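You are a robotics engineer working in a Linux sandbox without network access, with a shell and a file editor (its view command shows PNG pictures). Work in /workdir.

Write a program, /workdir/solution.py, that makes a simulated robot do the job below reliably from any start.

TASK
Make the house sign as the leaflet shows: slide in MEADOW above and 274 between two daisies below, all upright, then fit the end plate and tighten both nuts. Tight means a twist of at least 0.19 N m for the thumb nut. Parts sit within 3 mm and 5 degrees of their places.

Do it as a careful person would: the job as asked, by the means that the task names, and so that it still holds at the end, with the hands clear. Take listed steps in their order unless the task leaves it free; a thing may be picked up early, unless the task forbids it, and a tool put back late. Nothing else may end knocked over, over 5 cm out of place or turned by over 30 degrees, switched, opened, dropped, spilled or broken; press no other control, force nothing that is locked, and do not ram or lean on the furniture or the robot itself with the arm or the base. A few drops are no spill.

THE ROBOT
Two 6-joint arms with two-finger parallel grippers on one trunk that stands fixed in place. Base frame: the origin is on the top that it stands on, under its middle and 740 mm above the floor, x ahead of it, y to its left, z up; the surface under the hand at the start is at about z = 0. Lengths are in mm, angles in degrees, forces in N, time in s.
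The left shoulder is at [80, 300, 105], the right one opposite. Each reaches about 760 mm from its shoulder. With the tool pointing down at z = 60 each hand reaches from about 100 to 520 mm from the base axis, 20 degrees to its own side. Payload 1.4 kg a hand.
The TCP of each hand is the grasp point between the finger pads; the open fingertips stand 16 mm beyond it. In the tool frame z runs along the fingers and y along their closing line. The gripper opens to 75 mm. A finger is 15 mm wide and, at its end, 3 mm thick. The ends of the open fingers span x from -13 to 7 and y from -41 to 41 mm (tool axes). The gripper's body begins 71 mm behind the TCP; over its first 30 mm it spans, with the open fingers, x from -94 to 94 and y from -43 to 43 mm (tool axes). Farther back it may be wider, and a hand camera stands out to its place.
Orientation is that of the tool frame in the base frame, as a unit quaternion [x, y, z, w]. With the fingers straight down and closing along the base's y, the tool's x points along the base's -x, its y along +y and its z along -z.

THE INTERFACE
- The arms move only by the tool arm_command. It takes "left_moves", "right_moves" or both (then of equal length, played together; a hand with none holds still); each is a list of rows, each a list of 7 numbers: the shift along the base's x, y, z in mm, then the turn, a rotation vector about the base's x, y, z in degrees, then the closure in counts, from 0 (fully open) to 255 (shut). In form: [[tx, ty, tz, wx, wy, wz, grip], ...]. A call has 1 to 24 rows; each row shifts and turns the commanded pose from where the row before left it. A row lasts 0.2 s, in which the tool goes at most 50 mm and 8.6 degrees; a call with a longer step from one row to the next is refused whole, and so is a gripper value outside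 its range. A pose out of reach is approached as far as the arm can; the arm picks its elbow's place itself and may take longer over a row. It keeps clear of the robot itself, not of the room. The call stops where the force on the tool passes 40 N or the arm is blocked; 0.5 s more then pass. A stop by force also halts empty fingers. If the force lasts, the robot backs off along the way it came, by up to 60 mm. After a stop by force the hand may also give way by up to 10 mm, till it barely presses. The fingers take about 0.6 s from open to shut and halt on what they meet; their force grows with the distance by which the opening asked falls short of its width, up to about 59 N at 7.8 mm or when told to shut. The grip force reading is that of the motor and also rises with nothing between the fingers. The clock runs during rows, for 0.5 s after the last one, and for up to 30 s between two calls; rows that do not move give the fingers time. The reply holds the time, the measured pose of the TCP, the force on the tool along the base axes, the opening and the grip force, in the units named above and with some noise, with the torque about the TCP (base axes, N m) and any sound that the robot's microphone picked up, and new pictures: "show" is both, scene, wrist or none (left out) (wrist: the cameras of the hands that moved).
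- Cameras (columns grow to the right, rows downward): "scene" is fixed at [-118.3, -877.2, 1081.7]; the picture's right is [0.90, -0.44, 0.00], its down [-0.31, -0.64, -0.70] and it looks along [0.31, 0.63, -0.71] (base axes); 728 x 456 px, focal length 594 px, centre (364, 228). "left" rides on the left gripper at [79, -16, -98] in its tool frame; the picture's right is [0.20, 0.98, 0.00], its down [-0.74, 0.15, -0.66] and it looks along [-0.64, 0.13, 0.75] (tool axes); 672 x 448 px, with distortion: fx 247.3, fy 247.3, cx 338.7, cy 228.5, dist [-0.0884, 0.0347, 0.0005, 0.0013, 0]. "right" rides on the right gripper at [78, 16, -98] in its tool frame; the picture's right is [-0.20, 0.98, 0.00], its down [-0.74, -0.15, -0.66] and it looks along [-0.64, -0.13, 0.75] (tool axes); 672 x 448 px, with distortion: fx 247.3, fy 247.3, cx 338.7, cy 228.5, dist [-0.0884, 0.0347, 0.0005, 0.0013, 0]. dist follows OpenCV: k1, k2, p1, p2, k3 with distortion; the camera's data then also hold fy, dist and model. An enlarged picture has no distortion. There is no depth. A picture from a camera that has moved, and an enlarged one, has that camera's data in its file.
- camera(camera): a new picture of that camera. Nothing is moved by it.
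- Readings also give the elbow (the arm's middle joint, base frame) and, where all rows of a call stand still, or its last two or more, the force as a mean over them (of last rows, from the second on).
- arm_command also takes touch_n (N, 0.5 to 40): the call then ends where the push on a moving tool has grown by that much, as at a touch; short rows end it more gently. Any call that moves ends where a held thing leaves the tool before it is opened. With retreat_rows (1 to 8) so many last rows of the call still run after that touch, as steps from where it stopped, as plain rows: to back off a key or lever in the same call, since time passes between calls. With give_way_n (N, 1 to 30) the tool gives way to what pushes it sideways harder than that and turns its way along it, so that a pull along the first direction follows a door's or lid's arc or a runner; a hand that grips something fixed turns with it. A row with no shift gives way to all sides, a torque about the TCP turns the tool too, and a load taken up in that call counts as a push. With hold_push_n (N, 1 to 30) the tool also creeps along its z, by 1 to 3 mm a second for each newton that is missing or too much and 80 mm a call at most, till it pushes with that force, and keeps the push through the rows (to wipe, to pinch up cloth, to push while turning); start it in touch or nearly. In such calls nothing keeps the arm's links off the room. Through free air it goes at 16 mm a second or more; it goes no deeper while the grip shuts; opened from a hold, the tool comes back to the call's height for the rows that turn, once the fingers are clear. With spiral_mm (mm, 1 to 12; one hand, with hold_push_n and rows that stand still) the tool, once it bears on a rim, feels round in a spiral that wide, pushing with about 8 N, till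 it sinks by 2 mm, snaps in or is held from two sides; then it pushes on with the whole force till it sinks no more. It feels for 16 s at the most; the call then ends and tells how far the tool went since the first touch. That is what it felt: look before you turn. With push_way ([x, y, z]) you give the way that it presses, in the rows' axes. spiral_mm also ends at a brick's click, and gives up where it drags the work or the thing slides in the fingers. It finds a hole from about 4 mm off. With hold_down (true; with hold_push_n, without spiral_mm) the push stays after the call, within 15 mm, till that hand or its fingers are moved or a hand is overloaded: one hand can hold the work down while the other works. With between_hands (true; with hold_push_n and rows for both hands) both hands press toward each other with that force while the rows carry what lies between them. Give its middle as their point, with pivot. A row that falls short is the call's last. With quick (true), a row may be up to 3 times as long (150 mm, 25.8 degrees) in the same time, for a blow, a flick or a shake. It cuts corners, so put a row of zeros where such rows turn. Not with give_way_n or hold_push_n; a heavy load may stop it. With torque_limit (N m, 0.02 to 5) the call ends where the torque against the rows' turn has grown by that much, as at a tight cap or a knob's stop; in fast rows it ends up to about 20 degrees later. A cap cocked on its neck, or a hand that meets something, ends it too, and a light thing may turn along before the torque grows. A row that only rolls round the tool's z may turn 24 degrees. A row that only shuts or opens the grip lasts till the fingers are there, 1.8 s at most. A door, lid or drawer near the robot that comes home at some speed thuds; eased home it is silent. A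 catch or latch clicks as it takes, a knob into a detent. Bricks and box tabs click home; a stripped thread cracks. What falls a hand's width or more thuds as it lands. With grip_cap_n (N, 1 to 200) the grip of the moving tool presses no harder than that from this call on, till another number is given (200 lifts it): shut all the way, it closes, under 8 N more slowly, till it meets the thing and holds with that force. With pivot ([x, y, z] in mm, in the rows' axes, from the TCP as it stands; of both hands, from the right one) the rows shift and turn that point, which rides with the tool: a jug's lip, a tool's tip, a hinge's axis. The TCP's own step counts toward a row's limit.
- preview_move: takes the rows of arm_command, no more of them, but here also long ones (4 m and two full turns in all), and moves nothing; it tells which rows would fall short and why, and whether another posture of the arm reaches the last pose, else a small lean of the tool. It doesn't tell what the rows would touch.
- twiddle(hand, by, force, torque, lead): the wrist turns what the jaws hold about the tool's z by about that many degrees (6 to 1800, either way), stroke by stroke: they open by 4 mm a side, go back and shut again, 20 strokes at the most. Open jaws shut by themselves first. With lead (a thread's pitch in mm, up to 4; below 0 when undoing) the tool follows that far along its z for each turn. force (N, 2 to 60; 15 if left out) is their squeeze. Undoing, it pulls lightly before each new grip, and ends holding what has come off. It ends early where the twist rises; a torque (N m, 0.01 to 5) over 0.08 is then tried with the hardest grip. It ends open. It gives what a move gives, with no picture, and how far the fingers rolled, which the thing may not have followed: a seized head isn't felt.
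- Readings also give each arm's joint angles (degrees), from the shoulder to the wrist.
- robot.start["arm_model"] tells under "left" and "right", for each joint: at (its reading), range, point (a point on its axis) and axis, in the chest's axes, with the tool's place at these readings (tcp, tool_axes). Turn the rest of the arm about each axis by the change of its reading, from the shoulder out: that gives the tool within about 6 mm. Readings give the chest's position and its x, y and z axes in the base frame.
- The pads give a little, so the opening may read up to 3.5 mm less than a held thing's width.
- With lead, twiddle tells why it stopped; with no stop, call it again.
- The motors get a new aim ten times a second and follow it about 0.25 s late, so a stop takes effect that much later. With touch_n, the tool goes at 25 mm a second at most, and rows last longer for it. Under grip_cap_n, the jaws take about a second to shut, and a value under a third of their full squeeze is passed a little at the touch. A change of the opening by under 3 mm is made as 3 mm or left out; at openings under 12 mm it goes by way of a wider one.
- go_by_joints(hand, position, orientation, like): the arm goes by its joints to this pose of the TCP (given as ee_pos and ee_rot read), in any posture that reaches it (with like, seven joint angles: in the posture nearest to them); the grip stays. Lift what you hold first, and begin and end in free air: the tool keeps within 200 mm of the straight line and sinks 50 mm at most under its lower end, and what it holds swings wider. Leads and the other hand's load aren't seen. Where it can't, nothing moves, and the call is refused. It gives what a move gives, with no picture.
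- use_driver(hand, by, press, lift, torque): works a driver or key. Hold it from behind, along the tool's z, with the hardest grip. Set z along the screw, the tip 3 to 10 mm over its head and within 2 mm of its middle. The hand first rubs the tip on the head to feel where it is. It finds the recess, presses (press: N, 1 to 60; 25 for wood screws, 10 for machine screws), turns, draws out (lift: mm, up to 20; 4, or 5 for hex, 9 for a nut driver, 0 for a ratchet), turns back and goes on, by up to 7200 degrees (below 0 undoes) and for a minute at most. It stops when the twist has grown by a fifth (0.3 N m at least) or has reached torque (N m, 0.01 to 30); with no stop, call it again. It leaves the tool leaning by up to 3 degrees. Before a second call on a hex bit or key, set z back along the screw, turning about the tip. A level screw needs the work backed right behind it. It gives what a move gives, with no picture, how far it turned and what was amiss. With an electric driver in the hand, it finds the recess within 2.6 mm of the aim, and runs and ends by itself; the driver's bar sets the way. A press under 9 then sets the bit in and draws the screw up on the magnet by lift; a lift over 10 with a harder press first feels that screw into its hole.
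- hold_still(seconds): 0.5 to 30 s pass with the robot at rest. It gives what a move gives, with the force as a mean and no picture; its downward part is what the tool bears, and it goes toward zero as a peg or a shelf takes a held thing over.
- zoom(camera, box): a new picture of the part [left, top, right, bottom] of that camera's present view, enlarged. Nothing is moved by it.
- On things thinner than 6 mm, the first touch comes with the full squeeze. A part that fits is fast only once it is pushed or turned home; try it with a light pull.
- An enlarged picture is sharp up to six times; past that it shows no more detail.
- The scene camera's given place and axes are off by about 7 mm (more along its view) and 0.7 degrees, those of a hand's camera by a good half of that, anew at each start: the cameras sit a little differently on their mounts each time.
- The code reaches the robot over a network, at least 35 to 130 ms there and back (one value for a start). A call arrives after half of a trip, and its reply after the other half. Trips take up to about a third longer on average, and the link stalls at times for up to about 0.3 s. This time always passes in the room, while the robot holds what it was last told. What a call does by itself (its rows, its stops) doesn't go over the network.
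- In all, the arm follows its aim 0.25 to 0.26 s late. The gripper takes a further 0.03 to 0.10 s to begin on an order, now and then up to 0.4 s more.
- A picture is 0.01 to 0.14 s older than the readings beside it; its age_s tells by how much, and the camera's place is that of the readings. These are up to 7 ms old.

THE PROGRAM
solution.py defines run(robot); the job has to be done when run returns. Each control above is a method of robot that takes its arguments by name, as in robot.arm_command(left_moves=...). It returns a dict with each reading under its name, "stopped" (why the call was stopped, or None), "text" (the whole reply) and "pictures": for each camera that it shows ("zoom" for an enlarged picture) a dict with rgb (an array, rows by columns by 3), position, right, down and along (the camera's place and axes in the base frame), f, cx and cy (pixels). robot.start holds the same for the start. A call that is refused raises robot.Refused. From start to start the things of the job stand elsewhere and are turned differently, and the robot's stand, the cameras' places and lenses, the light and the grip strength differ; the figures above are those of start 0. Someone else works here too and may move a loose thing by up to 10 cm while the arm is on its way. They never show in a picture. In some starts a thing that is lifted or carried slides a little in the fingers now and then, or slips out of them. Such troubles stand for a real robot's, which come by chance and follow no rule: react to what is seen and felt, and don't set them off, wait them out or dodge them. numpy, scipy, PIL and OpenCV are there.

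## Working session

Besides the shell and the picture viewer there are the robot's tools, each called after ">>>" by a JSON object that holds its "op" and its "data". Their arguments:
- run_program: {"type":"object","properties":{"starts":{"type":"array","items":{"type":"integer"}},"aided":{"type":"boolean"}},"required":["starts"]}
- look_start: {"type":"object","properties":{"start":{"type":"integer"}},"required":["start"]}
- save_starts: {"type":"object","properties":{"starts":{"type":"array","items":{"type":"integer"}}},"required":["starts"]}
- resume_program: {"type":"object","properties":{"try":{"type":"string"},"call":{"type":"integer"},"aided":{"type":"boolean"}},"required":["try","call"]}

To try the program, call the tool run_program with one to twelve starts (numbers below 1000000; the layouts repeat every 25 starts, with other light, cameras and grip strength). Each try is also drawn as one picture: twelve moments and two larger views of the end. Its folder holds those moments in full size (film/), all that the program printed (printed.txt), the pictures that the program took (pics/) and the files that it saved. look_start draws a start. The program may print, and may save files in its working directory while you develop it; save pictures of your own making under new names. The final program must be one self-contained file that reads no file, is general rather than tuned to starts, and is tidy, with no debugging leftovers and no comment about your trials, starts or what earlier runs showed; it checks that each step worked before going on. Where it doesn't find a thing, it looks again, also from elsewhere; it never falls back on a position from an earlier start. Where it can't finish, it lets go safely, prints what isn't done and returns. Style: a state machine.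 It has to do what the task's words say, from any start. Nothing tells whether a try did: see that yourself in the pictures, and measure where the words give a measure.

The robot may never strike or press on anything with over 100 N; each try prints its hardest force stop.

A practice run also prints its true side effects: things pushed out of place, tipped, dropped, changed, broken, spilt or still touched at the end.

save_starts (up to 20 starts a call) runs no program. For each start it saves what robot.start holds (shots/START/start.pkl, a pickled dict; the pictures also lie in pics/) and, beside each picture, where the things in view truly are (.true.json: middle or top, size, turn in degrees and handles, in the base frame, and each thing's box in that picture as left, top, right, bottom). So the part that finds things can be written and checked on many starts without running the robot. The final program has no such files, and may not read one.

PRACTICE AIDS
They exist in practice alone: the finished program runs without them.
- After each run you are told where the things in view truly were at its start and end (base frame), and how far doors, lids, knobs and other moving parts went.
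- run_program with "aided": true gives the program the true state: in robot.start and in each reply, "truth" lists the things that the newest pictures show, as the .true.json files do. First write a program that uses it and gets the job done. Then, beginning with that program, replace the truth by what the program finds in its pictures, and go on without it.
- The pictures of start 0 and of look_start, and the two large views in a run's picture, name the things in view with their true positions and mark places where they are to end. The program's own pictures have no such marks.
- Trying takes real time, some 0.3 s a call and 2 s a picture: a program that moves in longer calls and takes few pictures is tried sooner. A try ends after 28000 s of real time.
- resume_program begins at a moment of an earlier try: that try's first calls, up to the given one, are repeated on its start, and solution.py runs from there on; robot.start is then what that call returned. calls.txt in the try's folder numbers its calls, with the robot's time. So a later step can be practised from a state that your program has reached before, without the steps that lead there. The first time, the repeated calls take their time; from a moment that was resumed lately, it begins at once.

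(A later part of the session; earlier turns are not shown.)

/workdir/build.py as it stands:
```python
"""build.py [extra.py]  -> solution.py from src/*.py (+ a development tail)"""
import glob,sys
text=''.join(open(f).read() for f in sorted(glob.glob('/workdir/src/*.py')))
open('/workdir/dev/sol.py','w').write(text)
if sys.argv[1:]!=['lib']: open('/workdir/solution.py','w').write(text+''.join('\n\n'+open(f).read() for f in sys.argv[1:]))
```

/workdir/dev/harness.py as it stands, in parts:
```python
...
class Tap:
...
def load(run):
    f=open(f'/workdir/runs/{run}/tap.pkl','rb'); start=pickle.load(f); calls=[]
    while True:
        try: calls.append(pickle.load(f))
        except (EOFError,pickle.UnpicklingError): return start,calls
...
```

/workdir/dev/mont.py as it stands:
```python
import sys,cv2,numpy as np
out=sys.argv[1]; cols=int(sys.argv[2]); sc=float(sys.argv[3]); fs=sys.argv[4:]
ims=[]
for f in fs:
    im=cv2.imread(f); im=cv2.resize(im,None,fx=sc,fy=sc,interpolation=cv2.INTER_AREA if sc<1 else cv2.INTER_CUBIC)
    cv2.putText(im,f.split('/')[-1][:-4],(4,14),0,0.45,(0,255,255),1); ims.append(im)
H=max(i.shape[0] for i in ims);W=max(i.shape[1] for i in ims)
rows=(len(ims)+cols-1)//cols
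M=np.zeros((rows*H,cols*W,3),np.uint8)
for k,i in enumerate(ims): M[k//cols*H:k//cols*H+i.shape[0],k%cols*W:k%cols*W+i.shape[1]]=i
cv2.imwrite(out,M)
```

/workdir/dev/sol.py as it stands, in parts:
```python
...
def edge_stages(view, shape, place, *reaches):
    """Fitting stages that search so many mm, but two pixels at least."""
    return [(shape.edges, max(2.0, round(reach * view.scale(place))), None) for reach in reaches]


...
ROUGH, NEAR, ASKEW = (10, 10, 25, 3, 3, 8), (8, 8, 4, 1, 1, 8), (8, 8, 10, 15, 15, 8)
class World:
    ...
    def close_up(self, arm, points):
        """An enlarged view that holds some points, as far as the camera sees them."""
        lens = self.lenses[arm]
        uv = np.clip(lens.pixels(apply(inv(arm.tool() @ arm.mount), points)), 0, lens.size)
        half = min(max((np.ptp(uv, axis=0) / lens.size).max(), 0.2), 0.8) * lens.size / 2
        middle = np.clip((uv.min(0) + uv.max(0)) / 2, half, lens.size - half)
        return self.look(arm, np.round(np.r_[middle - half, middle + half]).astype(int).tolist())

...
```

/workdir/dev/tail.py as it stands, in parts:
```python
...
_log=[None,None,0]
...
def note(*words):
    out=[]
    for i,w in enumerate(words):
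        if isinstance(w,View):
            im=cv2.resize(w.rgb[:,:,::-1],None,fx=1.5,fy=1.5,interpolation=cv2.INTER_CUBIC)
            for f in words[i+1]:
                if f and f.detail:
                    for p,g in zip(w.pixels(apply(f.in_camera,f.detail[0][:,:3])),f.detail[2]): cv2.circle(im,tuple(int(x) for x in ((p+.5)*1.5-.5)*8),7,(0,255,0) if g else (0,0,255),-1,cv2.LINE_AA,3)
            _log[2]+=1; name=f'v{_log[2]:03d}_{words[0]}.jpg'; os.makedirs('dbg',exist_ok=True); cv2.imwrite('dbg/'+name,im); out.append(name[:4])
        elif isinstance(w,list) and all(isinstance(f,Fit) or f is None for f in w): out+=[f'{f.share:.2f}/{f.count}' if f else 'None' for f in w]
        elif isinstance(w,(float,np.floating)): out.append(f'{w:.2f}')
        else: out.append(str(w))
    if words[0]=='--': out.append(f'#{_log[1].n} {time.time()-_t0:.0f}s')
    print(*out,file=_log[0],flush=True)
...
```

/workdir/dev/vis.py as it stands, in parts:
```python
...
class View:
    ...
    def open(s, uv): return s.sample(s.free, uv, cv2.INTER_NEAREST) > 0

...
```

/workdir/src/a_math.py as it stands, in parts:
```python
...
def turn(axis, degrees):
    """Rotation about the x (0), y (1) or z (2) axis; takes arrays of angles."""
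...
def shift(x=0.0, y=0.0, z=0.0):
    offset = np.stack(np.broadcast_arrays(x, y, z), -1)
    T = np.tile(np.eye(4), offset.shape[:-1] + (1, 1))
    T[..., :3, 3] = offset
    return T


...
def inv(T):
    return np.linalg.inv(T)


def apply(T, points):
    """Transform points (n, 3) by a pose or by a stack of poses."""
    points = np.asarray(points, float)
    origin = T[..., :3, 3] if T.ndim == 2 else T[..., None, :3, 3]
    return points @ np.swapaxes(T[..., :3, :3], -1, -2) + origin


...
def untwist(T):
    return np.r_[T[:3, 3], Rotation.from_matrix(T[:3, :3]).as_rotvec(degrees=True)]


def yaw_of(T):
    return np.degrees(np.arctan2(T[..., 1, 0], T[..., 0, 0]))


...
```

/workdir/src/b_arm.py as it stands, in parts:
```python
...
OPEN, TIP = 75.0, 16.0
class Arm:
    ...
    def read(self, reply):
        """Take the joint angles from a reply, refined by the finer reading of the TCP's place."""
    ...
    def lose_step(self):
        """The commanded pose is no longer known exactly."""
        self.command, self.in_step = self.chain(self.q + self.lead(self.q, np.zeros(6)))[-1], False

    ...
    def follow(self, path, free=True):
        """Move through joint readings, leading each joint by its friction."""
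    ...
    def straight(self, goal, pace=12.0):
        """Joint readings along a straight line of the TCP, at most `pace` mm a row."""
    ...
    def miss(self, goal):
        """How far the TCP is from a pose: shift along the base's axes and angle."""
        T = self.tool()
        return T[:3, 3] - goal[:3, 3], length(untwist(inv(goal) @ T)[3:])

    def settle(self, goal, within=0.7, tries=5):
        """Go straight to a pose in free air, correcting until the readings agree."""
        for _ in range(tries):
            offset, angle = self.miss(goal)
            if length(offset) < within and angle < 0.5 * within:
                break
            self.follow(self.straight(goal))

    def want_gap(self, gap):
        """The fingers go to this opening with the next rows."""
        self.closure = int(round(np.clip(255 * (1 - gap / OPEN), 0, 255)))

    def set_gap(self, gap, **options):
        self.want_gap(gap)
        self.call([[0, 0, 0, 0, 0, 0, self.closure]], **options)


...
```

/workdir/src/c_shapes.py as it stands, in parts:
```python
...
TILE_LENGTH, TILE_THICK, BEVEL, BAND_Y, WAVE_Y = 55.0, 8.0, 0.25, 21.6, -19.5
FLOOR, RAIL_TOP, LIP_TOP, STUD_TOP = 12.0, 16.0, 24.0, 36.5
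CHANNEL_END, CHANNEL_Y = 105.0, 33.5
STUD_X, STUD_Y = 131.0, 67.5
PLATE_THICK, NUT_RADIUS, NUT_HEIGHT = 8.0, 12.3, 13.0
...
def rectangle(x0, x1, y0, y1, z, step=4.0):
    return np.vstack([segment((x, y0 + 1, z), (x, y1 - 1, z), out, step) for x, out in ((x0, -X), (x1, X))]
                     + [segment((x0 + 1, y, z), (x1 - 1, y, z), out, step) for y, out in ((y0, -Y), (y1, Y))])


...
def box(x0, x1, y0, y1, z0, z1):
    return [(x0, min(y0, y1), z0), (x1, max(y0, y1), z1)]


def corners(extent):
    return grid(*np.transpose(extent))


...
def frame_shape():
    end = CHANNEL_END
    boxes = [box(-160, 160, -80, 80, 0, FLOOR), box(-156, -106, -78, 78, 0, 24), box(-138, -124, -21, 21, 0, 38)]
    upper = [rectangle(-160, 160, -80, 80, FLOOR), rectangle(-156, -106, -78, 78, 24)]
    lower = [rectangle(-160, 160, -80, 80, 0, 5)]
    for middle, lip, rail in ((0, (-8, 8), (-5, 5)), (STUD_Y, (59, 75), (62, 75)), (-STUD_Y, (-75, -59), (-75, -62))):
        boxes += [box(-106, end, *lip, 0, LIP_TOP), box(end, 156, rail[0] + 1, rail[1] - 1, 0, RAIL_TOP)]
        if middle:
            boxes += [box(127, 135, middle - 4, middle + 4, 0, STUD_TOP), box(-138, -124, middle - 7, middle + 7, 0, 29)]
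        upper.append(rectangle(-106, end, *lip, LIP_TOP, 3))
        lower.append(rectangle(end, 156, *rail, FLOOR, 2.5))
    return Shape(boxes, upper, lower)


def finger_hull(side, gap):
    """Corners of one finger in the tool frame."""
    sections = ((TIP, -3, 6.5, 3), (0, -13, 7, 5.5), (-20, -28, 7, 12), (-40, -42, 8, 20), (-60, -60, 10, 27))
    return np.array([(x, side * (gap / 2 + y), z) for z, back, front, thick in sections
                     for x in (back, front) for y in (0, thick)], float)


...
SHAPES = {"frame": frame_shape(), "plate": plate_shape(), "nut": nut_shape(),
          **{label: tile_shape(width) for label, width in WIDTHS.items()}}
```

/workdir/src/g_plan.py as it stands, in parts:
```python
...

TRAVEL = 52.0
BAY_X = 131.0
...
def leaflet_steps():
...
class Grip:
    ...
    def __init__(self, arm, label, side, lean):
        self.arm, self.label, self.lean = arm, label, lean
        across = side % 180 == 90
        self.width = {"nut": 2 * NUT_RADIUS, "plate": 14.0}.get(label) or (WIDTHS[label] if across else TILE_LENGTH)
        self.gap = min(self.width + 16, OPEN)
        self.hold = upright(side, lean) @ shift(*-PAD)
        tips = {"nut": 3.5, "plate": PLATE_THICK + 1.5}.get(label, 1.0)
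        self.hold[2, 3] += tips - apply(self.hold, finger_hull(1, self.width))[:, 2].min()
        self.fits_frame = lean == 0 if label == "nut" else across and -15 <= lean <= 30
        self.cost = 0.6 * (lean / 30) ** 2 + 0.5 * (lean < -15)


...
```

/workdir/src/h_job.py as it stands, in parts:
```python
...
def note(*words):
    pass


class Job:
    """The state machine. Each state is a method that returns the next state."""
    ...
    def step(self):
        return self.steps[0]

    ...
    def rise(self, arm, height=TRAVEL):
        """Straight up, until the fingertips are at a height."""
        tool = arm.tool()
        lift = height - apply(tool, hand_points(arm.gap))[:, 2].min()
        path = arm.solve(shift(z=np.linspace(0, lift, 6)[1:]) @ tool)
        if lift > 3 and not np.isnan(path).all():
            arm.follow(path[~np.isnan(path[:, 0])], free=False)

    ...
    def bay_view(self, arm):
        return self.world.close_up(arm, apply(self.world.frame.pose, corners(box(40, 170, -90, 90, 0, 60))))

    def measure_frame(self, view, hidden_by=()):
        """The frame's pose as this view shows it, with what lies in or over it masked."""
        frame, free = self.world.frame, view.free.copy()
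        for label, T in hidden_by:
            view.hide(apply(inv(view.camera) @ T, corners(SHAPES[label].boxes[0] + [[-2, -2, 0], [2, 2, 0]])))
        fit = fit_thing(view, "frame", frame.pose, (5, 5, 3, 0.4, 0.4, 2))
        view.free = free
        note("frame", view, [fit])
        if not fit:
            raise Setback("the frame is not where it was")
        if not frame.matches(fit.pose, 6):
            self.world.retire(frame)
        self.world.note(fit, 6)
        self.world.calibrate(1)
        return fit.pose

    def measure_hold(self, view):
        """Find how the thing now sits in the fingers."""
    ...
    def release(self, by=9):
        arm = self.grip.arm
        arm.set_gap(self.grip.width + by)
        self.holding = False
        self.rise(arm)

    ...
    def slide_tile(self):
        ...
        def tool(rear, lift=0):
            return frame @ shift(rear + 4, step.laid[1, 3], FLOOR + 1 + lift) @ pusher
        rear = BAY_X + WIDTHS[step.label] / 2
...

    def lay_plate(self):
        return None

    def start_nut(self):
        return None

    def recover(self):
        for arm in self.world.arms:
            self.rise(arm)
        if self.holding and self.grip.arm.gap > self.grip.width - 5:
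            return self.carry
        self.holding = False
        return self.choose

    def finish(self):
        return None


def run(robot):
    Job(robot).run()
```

```bash
cd /workdir/runs/014_start13 && head -75 log.txt; grep -E "^(in bay|laid|down|slid|SETB)" log.txt | tail -52 | sort -s -k1,1
```

```text
-- survey M #<function Robot.__getattr__.<locals>.call at 0x7f75a9fa0400> 0s
marks frame:19 E:5 daisy:5 5:6 W:7 D:8 M:7 A:5 daisy:4 4:6 2:5 7:5 O:5 plate:11 nut:8 nut:9 [np.float64(50.0), np.float64(-50.0)]
-- choose M #<function Robot.__getattr__.<locals>.call at 0x7f75be3ebc40> 113s
grip left 35.00 0 0.30 [187.1 166.6   0. ]
-- approach M #<function Robot.__getattr__.<locals>.call at 0x7f75be3ebc40> 113s
measure M v001 1.00/128 1.00/128
at [ 0.2 -0.  -0.5  0.   0.  -0.1]
-- grasp M #<function Robot.__getattr__.<locals>.call at 0x7f75be3ebc40> 120s
down [-0.  -0.6  0.6] 0.18
gap 33.60 35.00 [-0.4 -0.3  0.5] 0.34
-- carry M #<function Robot.__getattr__.<locals>.call at 0x7f75be3ebc40> 124s
to True [374.  81.  12.] -92.02
-- lay_tile M #<function Robot.__getattr__.<locals>.call at 0x7f75be3ebc40> 126s
hold v002 1.00/73
slid [ 0.1  1.6 -1.2  0.9  0.1 -0.1]
frame v003 0.97/361
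over [-0.4 -0.3 -0.3] 0.17
laid [ 0.2 -0.8  0.1] 0.25
-- slide_tile M #<function Robot.__getattr__.<locals>.call at 0x7f75be3ebc40> 132s
bay v004 1.00/128
frame v005 0.95/378
in bay [ 0.9 -1.4  1.7 -1.4  0.2 -0.3]
push 134.50 [8.3 1.5 0.3] [1.4, -3.0, 1.9]
push 111.25 [7.4 2.  0.4] [2.2, -1.5, 1.2]
push 88 [3.4 1.2 0.4] [1.4, -1.3, 2.1]
-- choose E #<function Robot.__getattr__.<locals>.call at 0x7f75be3ebc40> 141s
grip left 35.00 0 0.06 [304.1 492.2   0. ]
-- approach E #<function Robot.__getattr__.<locals>.call at 0x7f75a9c67ba0> 141s
measure E v006 1.00/128 1.00/128
at [-0.3 -0.2 -0.5  0.   0.   0.1]
-- grasp E #<function Robot.__getattr__.<locals>.call at 0x7f75a9c67ba0> 143s
down [-0.3 -0.7  0.5] 0.14
gap 33.60 35.00 [-0.4 -0.8  0.1] 0.19
-- carry E #<function Robot.__getattr__.<locals>.call at 0x7f75a9c67ba0> 146s
to True [374.   81.2  12. ] -91.99
-- lay_tile E #<function Robot.__getattr__.<locals>.call at 0x7f75a9c67ba0> 149s
hold v007 1.00/74
slid [ 0.2  1.1 -1.2  0.5  0.   0.1]
frame v008 0.94/356
over [0.3 0.  0.4] 0.10
laid [ 0.9  0.7 -0.5] 0.18
-- slide_tile E #<function Robot.__getattr__.<locals>.call at 0x7f75a9c67ba0> 157s
bay v009 1.00/128
frame v010 0.95/379
in bay [ 1.1 -0.2  1.4 -1.4  0.3 -0.1]
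push 134.50 [ 4.1  2.4 -0.1] [2.4, -2.3, 1.7]
push 111.25 [7.1 2.8 0.3] [1.1, -1.2, 2.1]
push 88 [5.8 3.4 0.2] [0.5, -2.3, 1.0]
-- choose A #<function Robot.__getattr__.<locals>.call at 0x7f75a9c67ba0> 165s
grip left 35.00 0 0.03 [388.5 446.    0. ]
-- approach A #<function Robot.__getattr__.<locals>.call at 0x7f75a9c67ba0> 166s
measure A v011 0.99/127 0.99/127
at [-0.5 -0.4 -0.5  0.   0.   0.1]
-- grasp A #<function Robot.__getattr__.<locals>.call at 0x7f75a9c67ba0> 168s
down [0.5 1.1 0.1] 0.30
gap 33.60 35.00 [0.2 1.  0.2] 0.25
-- carry A #<function Robot.__getattr__.<locals>.call at 0x7f75a9c67ba0> 171s
to True [374.   81.1  12. ] -92.01
-- lay_tile A #<function Robot.__getattr__.<locals>.call at 0x7f75be3ebc40> 173s
hold v012 0.99/75
slid [ 0.2 -0.1 -1.6  0.1  0.  -0. ]
frame v013 0.94/352
over [ 0.  -0.1 -0.1] 0.20
laid [ 1.1 -0.4 -0.1] 0.29
-- slide_tile A #<function Robot.__getattr__.<locals>.call at 0x7f75be3ebc40> 178s
bay v014 1.00/128
frame v015 0.94/370
in bay [ 1.5 -0.1  1.4 -1.5  0.3  0.2]
push 134.50 [1.5 0.5 0.5] [1.0, -1.5, 0.1]
push 111.25 [3.4 0.2 0.4] [2.5, -1.6, 0.0]
push 88 [3.2 0.4 1.6] [1.2, -1.9, 0.0]
-- choose D #<function Robot.__getattr__.<locals>.call at 0x7f75be3ebc40> 186s
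grip left 35.00 15 0.32 [377.2 -38.1   0. ]
-- approach D #<function Robot.__getattr__.<locals>.call at 0x7f75be3ebc40> 186s
measure D v016 0.98/126 0.98/126
SETBACK the left arm stopped: stopped in row 16 (left hand): the arm was blocked (arm near the robot's body); the commanded pose is now the measured one
down [-0.3 -0.7  0.5] 0.14
down [0.5 1.1 0.1] 0.30
down [-1.3 -0.2  1.2] 0.22
down [0.2 0.  1.8] 0.34
down [0.  0.4 0.8] 0.14
down [-0.6 -0.4  1. ] 0.14
down [-0.2 -0.1  0.1] 0.16
down [0.1 1.4 1.9] 0.23
down [-0.5  0.5  1.6] 0.22
down [-1.3 -0.3 -0.3] 0.25
down [-0.9  0.6  1.5] 0.28
down [-0.4 -0.5 -0.6] 0.44
down [0.1 0.5 1.9] 0.11
down [-0.3  0.1  0.3] 0.31
down [ 0.1 -0.8 -0.4] 0.14
in bay [ 0.9 -1.4  1.7 -1.4  0.2 -0.3]
in bay [ 1.1 -0.2  1.4 -1.4  0.3 -0.1]
in bay [ 1.5 -0.1  1.4 -1.5  0.3  0.2]
in bay [-0.1 -0.4  0.8 -0.2 -0.1  0. ]
in bay [-0.4 -1.   1.5 -1.4  0.1 -0.1]
in bay [ 0.2 -0.9  2.  -1.4  0.1  0.1]
in bay [-1.1  1.3 -1.7 -1.7 -0.6 -0.1]
in bay [ 0.8 -0.3  0.9 -0.9  0.5 -0. ]
in bay [ 0.   1.6 -2.  -2.5 -0.7 -0.5]
in bay [ 0.1 -0.4  1.2 -1.2  0.3 -0.1]
laid [ 0.2 -0.8  0.1] 0.25
laid [ 0.9  0.7 -0.5] 0.18
laid [ 1.1 -0.4 -0.1] 0.29
laid [-1.  -0.4  0.1] 0.33
laid [-0.3 -0.2 -0.8] 0.22
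laid [ 0.1 -0.5 -0.1] 0.12
laid [-0.2  0.  -0.2] 0.18
laid [0.2 0.4 0.8] 0.12
laid [ 0.7 -0.6 -0.2] 0.18
laid [-0.1 -0.  -0.3] 0.16
laid [0.2 0.1 0.1] 0.08
slid [ 0.1  1.6 -1.2  0.9  0.1 -0.1]
slid [ 0.2  1.1 -1.2  0.5  0.   0.1]
slid [ 0.2 -0.1 -1.6  0.1  0.  -0. ]
slid [ 0.4  1.3 -1.1 -0.2 -0.1  0.3]
slid [-0.  -0.6 -2.2 -0.2 -0.8 -0.2]
slid [ 0.2  0.2 -1.3  0.3  0.1  0.1]
slid [ 0.2  1.9 -1.2  0.3  0.   0.2]
slid [-0.4 -0.1 -0.4  0.2 -0.1  0.1]
slid [-0.   0.1 -3.3  0.   0.   0.1]
slid [-0.5  0.2 -0.4  0.3  0.3 -0.1]
slid [-1.8  0.2 -1.1  0.1  0.3  0.2]
slid [ 0.3  2.2 -1.1  0.3  0.  -0.1]
slid [-0.5 -0.6  0.2  0.6  0.2 -0.2]
slid [ 0.4 -0.6 -2.3 -0.  -0.8  0.2]
slid [ 0.2  0.4 -0.9 -0.3  0.   0. ]
```

View /workdir/runs/014_start13/film.png

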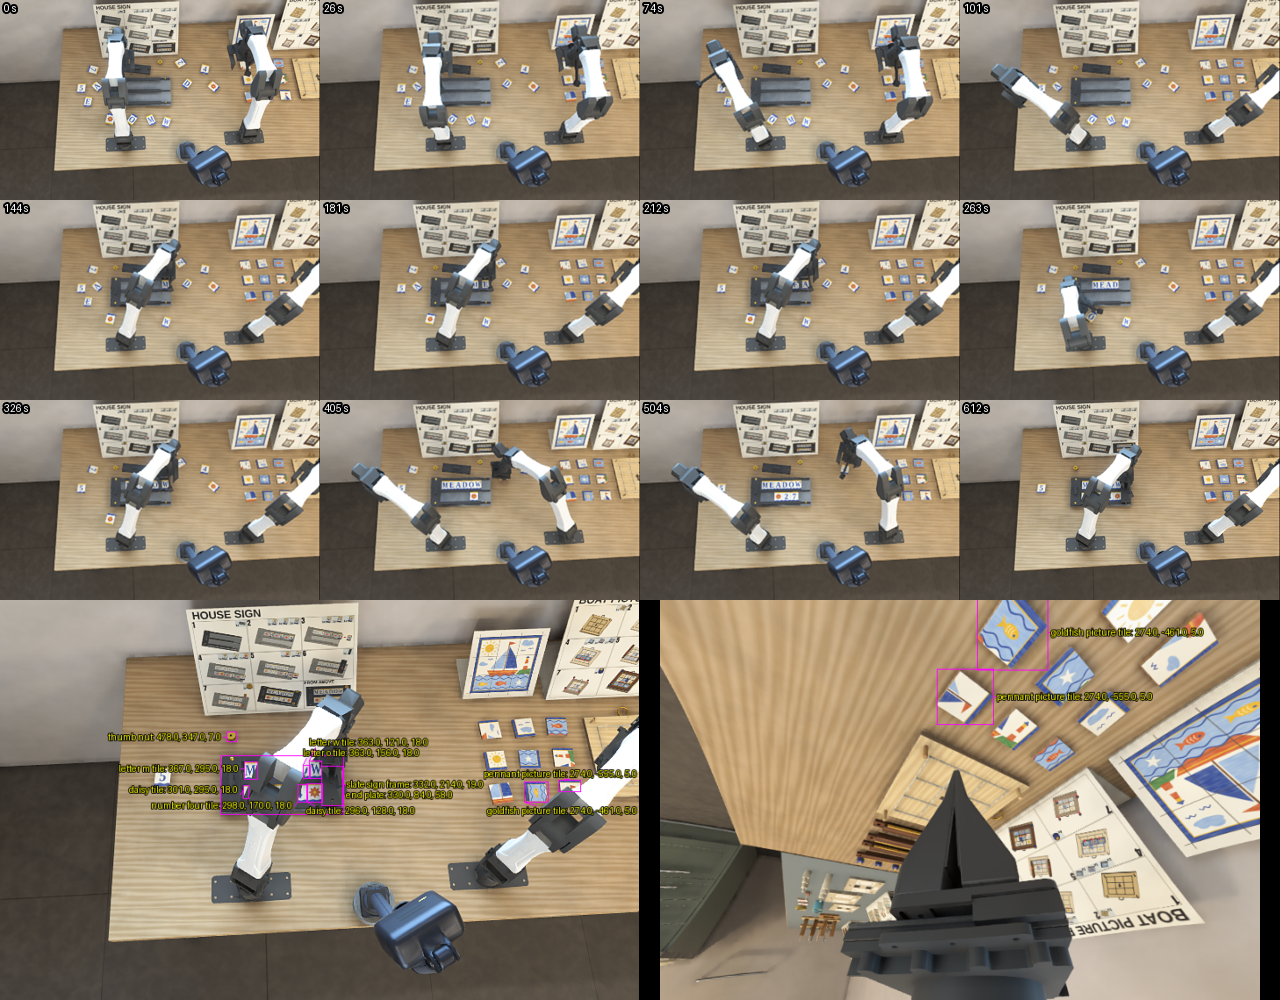

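```bash
cd /workdir && sed -i 's/#{_log\[1\].n}/#{_log[1].count}/' dev/tail.py && sed -i 's/s\.n\b/s.count/g' dev/harness.py && cd runs/014_start13 && grep -B6 -A8 SETB log.txt | cut -c1-150; grep -E "^(grip|to )" log.txt | tr '\n' ';'; grep -E "^push" log.txt | tail -18; grep -n "stop=s" tap.txt | cut -c1-200; python ../../dev/mont.py ../../tmp/a.png 2 0.8 dbg/v001* dbg/v002* dbg/v003* dbg/v010*
```

```text
push 138.00 [ 1.6 -0.2  1. ] [-1.0, -1.7, 0.0]
push 113.00 [ 4.4 -1.2  0.3] [-1.7, -3.1, 0.6]
push 88 [ 4.7 -0.2  0.8] [-1.2, -3.3, -0.4]
-- choose daisy #<function Robot.__getattr__.<locals>.call at 0x7f75be3ebc40> 409s
grip left 42.00 -15 1.99 [205.7 375.7   0. ]
-- approach daisy #<function Robot.__getattr__.<locals>.call at 0x7f75a9ca4d60> 409s
SETBACK the left arm stopped: stopped in row 16 (left hand): the arm was blocked (arm near the robot's body); the commanded pose is now the measured o
-- recover daisy #<function Robot.__getattr__.<locals>.call at 0x7f75a9ca4d60> 413s
-- choose daisy #<function Robot.__getattr__.<locals>.call at 0x7f75a9ca4d60> 413s
grip left 55.00 -15 3.40 [205.7 375.7   0. ]
-- approach daisy #<function Robot.__getattr__.<locals>.call at 0x7f75a9ca4d60> 413s
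measure daisy v057 1.00/142 1.00/142
at [-0.5  0.3 -0.6  0.   0.  -0.2]
-- grasp daisy #<function Robot.__getattr__.<locals>.call at 0x7f75a9ca4d60> 416s
down [0.1 0.5 1.9] 0.11
grip left 35.00 0 0.30 [187.1 166.6   0. ];to True [374.  81.  12.] -92.02;grip left 35.00 0 0.06 [304.1 492.2   0. ];to True [374.   81.2  12. ] -91.99;grip left 35.00 0 0.03 [388.5 446.    0. ];to True [374.   81.1  12. ] -92.01;grip left 35.00 15 0.32 [377.2 -38.1   0. ];to True [373.9  81.   12. ] -92.01;grip left 55.00 -15 3.53 [196.3 263.2   0. ];to False [200. 150.   0.] -90.00;grip left 35.00 0 0.05 [200.5 150.1   0. ];to True [373.9  81.1  12. ] -91.99;grip left 35.00 0 0.05 [170.8  87.8   0. ];to True [373.9  81.1  12. ] -91.98;grip right 42.00 15 0.40 [ 351.5 -179.5    0. ];to True [306.9  83.5  12. ] -91.97;grip right 55.00 30 4.43 [503.3 -13.4   0. ];to False [425. -25.   0.] 0.00;grip right 42.00 15 0.44 [424.6 -25.1   0. ];to True [306.9  83.6  12. ] -91.95;grip left 55.00 15 3.44 [488.8 468.6   0. ];to False [450. 425.   0.] -120.00;grip left 42.00 0 0.07 [449.6 425.3   0. ];to True [307.   83.7  12. ] -91.98;grip right 42.00 15 0.43 [ 457.3 -144.2    0. ];to True [307.   83.6  12. ] -91.98;grip left 42.00 -15 1.99 [205.7 375.7   0. ];grip left 55.00 -15 3.40 [205.7 375.7   0. ];to False [300. 450.   0.] -30.00;grip left 42.00 0 0.04 [299.9 449.5   0. ];to True [306.9  83.6  12. ] -92.00;grip left 14.00 0 0.18 [484.3 231.7   0. ];to True [340.4  82.4  16. ] 88.00;push 134.50 [2.6 0.1 0.9] [2.1, -1.4, -0.8]
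push 117.75 [3.9 0.3 1.1] [1.4, -2.3, 0.4]
push 101.00 [5.  0.6 0.6] [1.5, -1.3, 0.2]
push 138.00 [ 2.4 -0.2  2.5] [-1.0, -3.2, -0.5]
push 113.00 [1.6 0.3 2.6] [-0.8, -2.4, -0.4]
push 88 [1.  0.6 2.9] [-1.1, -4.3, -0.5]
push 138.00 [ 1.4 -1.1 -0.2] [-2.4, -3.2, -0.5]
push 113.00 [ 1.8 -0.8 -0.5] [-2.0, -5.2, -0.9]
push 88 [ 2.4 -0.6  0.1] [-2.9, -4.8, -0.4]
push 138.00 [16.2  1.2 -1. ] [0.6, -4.8, -1.5]
push 113.00 [1.9 0.2 1.9] [-0.9, 0.0, 0.1]
push 88 [3.1 2.2 1.7] [3.2, -1.3, 2.1]
push 138.00 [ 1.6 -0.2  1. ] [-1.0, -1.7, 0.0]
push 113.00 [ 4.4 -1.2  0.3] [-1.7, -3.1, 0.6]
push 88 [ 4.7 -0.2  0.8] [-1.2, -3.3, -0.4]
push 138.00 [4.1 0.1 1.4] [1.2, -1.5, 0.0]
push 119.50 [3.9 1.1 1.9] [0.6, -2.2, 0.8]
push 101.00 [4.6 1.6 2.5] [2.5, -2.8, 0.7]grep: tap.txt: No such file or directory
```

View /workdir/tmp/a.png

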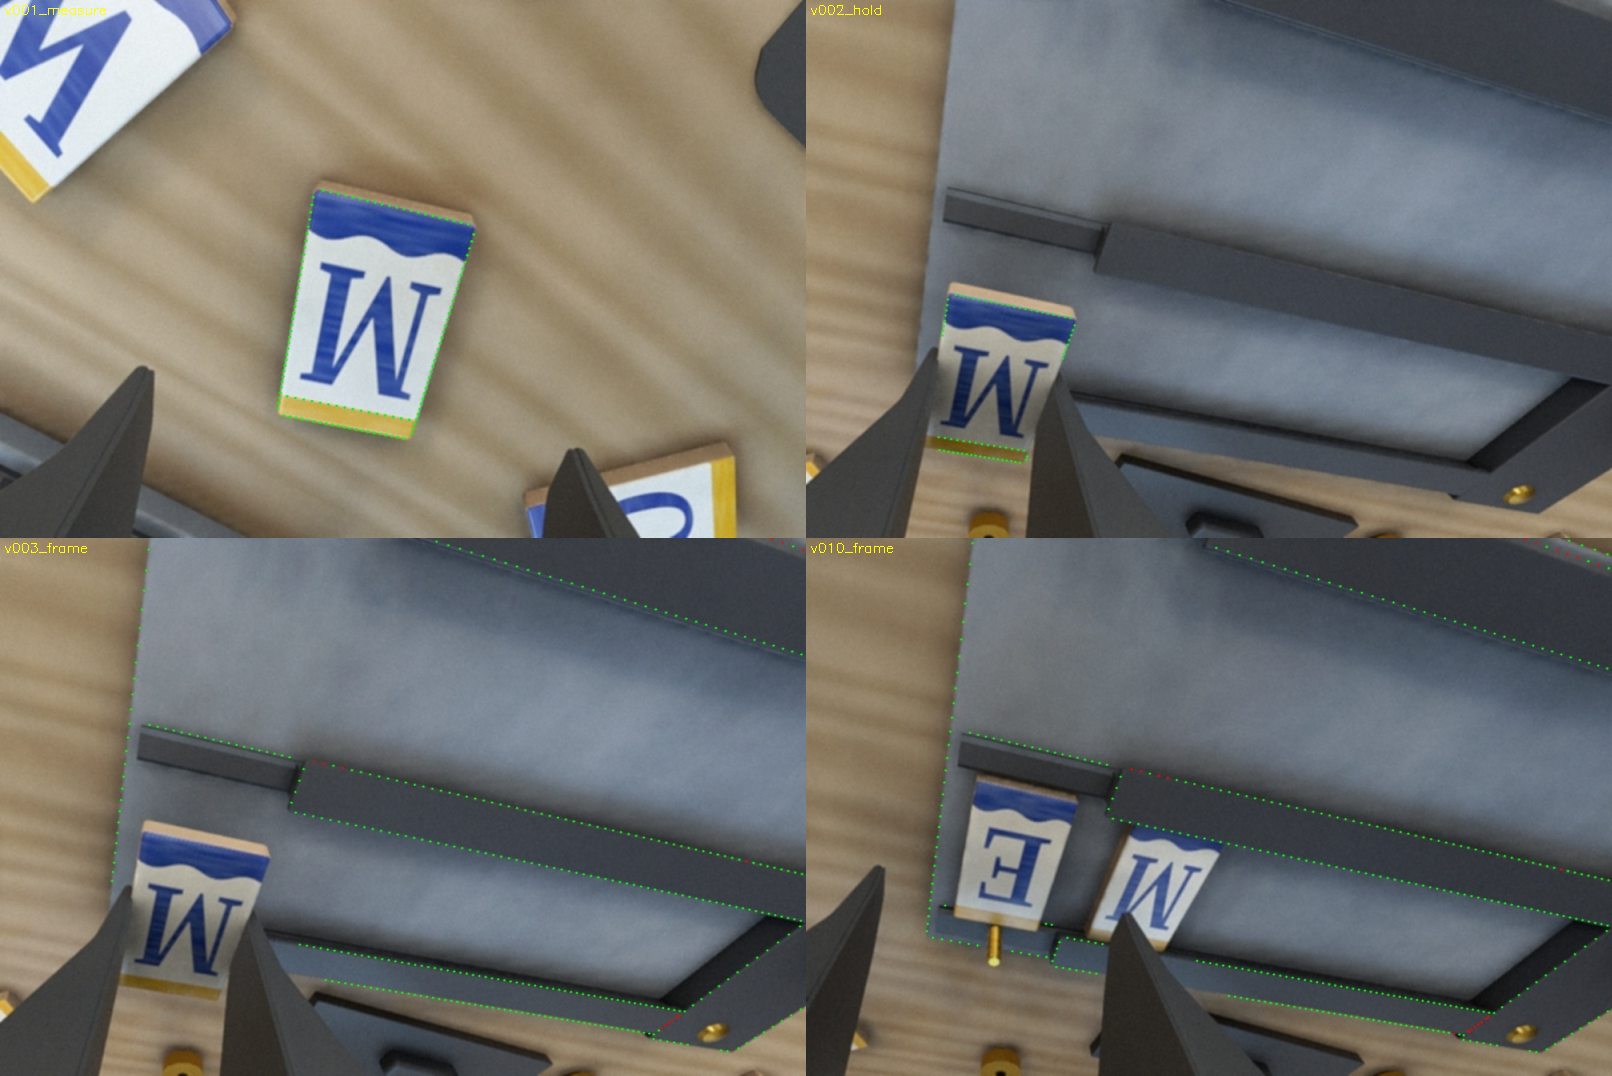

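```bash
cd /workdir
python - <<'E'
s=open('src/c_shapes.py').read()
s=s.replace('FLOOR, RAIL_TOP, LIP_TOP, STUD_TOP = 12.0, 16.0, 24.0, 36.5','FLOOR, RAIL_TOP, LIP_TOP, STUD_TOP = 14.0, 18.0, 26.0, 38.0')
s=s.replace('box(-156, -106, -78, 78, 0, 24), box(-138, -124, -21, 21, 0, 38)','box(-156, -106, -78, 78, 0, LIP_TOP), box(-138, -124, -22, 22, 0, 38)').replace('rectangle(-156, -106, -78, 78, 24)','rectangle(-156, -106, -78, 78, LIP_TOP)').replace('rectangle(-160, 160, -80, 80, 0, 5)','rectangle(-160, 160, -80, 80, 2, 5)').replace('middle + 7, 0, 29)','middle + 7, 0, 31)')
s=s.replace('''((TIP, -3, 6.5, 3), (0,''','''((TIP, -3, 6.5, 3), (0,''')
open('src/c_shapes.py','w').write(s)
s=open('src/g_plan.py').read()
s=s.replace('TRAVEL = 52.0','TRAVEL = 54.0').replace('''tips = {"nut": 3.5, "plate": PLATE_THICK + 1.5}.get(label, 1.0)''','''tips = {"nut": 4.5, "plate": PLATE_THICK + 2.5}.get(label, 2.0)''')
open('src/g_plan.py','w').write(s)
s=open('src/h_job.py').read()
s=s.replace('FLOOR + 1 + lift','FLOOR + 2 + lift')
s=s.replace('''        note("frame", view, [fit])
''','''        note("frame", view, [fit], fit and untwist(inv(frame.pose) @ fit.pose))
''')
s=s.replace('''    def lay_plate(self):
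        return None

    def start_nut(self):
        return None
''','''    def lay_plate(self):
        """Lower the end plate over both studs."""
        grip, arm = self.grip, self.grip.arm
        laid = inv(self.world.frame.pose) @ self.target
        laid = self.step.laid @ turn(2, 180 * round(yaw_of(laid) / 180))
        for _ in range(2):
            view = self.bay_view(arm)
            held = self.measure_hold(view)
            frame = self.measure_frame(view, [("plate", held)])
            tool = frame @ laid @ grip.hold
            arm.settle(shift(z=STUD_TOP - RAIL_TOP + 3) @ tool, within=0.6)
            note("over", *arm.miss(shift(z=STUD_TOP - RAIL_TOP + 3) @ tool))
        for z in (12, -2):
            arm.follow(arm.straight(shift(z=z) @ tool, pace=3), free=False)
            note("down", z, *arm.miss(tool), arm.reply[arm.name + "_wrist_force"])
        self.release(14)
        arm.set_gap(OPEN)
        view = self.bay_view(arm)
        fit = view.fit(inv(view.camera) @ frame @ laid, edge_stages(view, SHAPES["plate"], inv(view.camera) @ frame @ laid, 3, 2, 1), ASKEW)
        note("plate", view, [fit], untwist(inv(frame @ laid) @ fit.pose))
        self.steps.pop(0)
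        return self.choose

    def start_nut(self):
        grip, arm = self.grip, self.grip.arm
        plate = ("plate", self.world.frame.pose @ shift(STUD_X, 0, RAIL_TOP))
        spin = turn(2, yaw_of(inv(self.world.frame.pose) @ self.target))
        for _ in range(2):
            view = self.bay_view(arm)
            held = self.measure_hold(view)
            frame = self.measure_frame(view, [("nut", held), plate])
            tool = frame @ self.step.laid @ spin @ grip.hold
            arm.settle(shift(z=3) @ tool, within=0.6)
            note("over", *arm.miss(shift(z=3) @ tool))
        arm.follow(arm.straight(shift(z=-5) @ tool, pace=2), free=False)
        note("down", *arm.miss(tool), arm.reply[arm.name + "_wrist_force"])
        for by in (360, 1800, 1800, 1800):
            reply = self.robot.twiddle(hand=arm.name, by=by, lead=1.0, torque=0.3)
            arm.read(reply)
            arm.lose_step()
            note("twiddle", *arm.miss(tool), arm.gap, reply["stopped"], reply["text"].split("\\n")[0], reply["text"].split("\\n")[-1])
            note("nut", self.world.close_up(arm, apply(tool, corners(box(-30, 30, -30, 30, 0, 30)))), [])
        self.holding = False
        arm.want_gap(36)
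        self.rise(arm)
        self.steps.pop(0)
        return self.choose
''')
open('src/h_job.py','w').write(s)
s=open('dev/tail.py').read()
s=s[:s.index('def run(robot):')]+'''import pickle,json
class _P(pickle.Pickler):
    def persistent_id(s,o): return 'robot' if o is _log[1] else ('cls',o.__name__) if isinstance(o,type) and globals().get(o.__name__) is o and o.__module__==Job.__module__ else None
class _U(pickle.Unpickler):
    def persistent_load(s,p): return _log[1] if p=='robot' else globals()[p[1]]
_choose=Job.choose
def choose(self):
    for a in self.world.arms: a.reply={k:v for k,v in a.reply.items() if k!='pictures'}
    if len(self.steps)<=3 or len(self.steps)==14 or DEV.get('all'):
        with open(f'state_{_log[1].count}.pkl','wb') as f: _P(f).dump(self)
    return _choose(self)
Job.choose=choose
DEV=json.load(open('/workdir/dev/cfg.json'))
def run(robot):
    np.set_printoptions(precision=1,suppress=True,linewidth=160); cv2.setNumThreads(1)
    _log[0]=open('log.txt','w'); _log[1]=robot=robot if type(robot).__name__=='Replay' else Tap(robot)
    if DEV.get('state'):
        job=_U(open('/workdir/runs/'+DEV['state'],'rb')).load(); robot.count=int(DEV['state'].split('_')[-1][:-4]); job.setbacks=0
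        job.steps=leaflet_steps()[len(leaflet_steps())-len(job.steps):]; job.run(job.choose)
    else: Job(robot).run()
'''
open('dev/tail.py','w').write(s)
E
echo '{}' > dev/cfg.json; python build.py dev/tail.py
```

```text
(no output)
```

>>> {"op": "run_program", "data": {"starts": [18]}}

```text
start 18: the program ran to its end; ended at 716 s after 464 calls; force stops 0; side effects: sign nut1 is still touched; picture: runs/015_start18/film.png
truly, at the start (base frame, mm): slate sign frame middle [333.0, 82.0, 19.0], turned -88.0 degrees; letter m tile middle [309.0, -172.0, 4.0], turned 117.0 degrees; letter e tile middle [268.0, 461.0, 4.0], turned 109.0 degrees; letter a tile middle [439.0, 288.0, 4.0], turned -95.0 degrees; letter d tile middle [119.0, 21.0, 4.0], turned 76.0 degrees; letter o tile middle [295.0, 348.0, 4.0], turned -37.0 degrees; letter w tile middle [429.0, -258.0, 4.0], turned -73.0 degrees; daisy tile middle [508.0, 504.0, 4.0], turned -111.0 degrees; number two tile middle [135.0, 148.0, 4.0], turned -126.0 degrees; number seven tile middle [552.0, 392.0, 4.0], turned 85.0 degrees; number four tile middle [200.0, -180.0, 4.0], turned 79.0 degrees; daisy tile middle [542.0, -189.0, 4.0], turned -56.0 degrees; end plate middle [479.0, 110.0, 10.0], turned -3.0 degrees; thumb nut middle [484.0, 224.0, 7.0], turned 137.0 degrees; thumb nut middle [398.0, -114.0, 7.0], turned -85.0 degrees; number five tile middle [369.0, 430.0, 4.0], turned -94.0 degrees
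truly, at the end (base frame, mm): slate sign frame middle [333.0, 82.0, 19.0], turned -88.0 degrees; letter m tile middle [364.0, 167.0, 18.0], turned -89.0 degrees; letter e tile middle [365.0, 132.0, 18.0], turned -89.0 degrees; letter a tile middle [366.0, 97.0, 18.0], turned -89.0 degrees; letter d tile middle [367.0, 62.0, 18.0], turned -89.0 degrees; letter o tile middle [368.0, 27.0, 18.0], turned -89.0 degrees; letter w tile middle [370.0, -7.0, 18.0], turned -88.0 degrees; daisy tile middle [304.0, -9.0, 18.0], turned -88.0 degrees; number two tile middle [299.0, 116.0, 18.0], turned -88.0 degrees; number seven tile middle [301.0, 75.0, 18.0], turned -88.0 degrees; number four tile middle [302.0, 33.0, 18.0], turned -88.0 degrees; daisy tile middle [297.0, 158.0, 18.0], turned -88.0 degrees; end plate middle [338.0, -50.0, 30.0], turned 92.0 degrees; thumb nut middle [484.0, 224.0, 7.0], turned 137.0 degrees; thumb nut middle [406.0, -47.0, 58.0], turned 0.0 degrees; number five tile middle [369.0, 430.0, 4.0], turned -94.0 degrees
```

```bash
cd /workdir; ls; ls runs | tail -5; wc -l src/*.py dev/tail.py; cat build.py
```

```text
build.py
dev
pics
runs
shots
solution.py
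src
start0
tmp
013_start37
013_start4
013_start7
014_start13
015_start18
   98 src/a_math.py
  232 src/b_arm.py
  124 src/c_shapes.py
  141 src/d_view.py
  208 src/e_find.py
  286 src/f_world.py
  178 src/g_plan.py
  341 src/h_job.py
   41 dev/tail.py
 1649 total
"""build.py [extra.py]  -> solution.py from src/*.py (+ a development tail)"""
import glob,sys
text=''.join(open(f).read() for f in sorted(glob.glob('/workdir/src/*.py')))
open('/workdir/dev/sol.py','w').write(text)
if sys.argv[1:]!=['lib']: open('/workdir/solution.py','w').write(text+''.join('\n\n'+open(f).read() for f in sys.argv[1:]))
```

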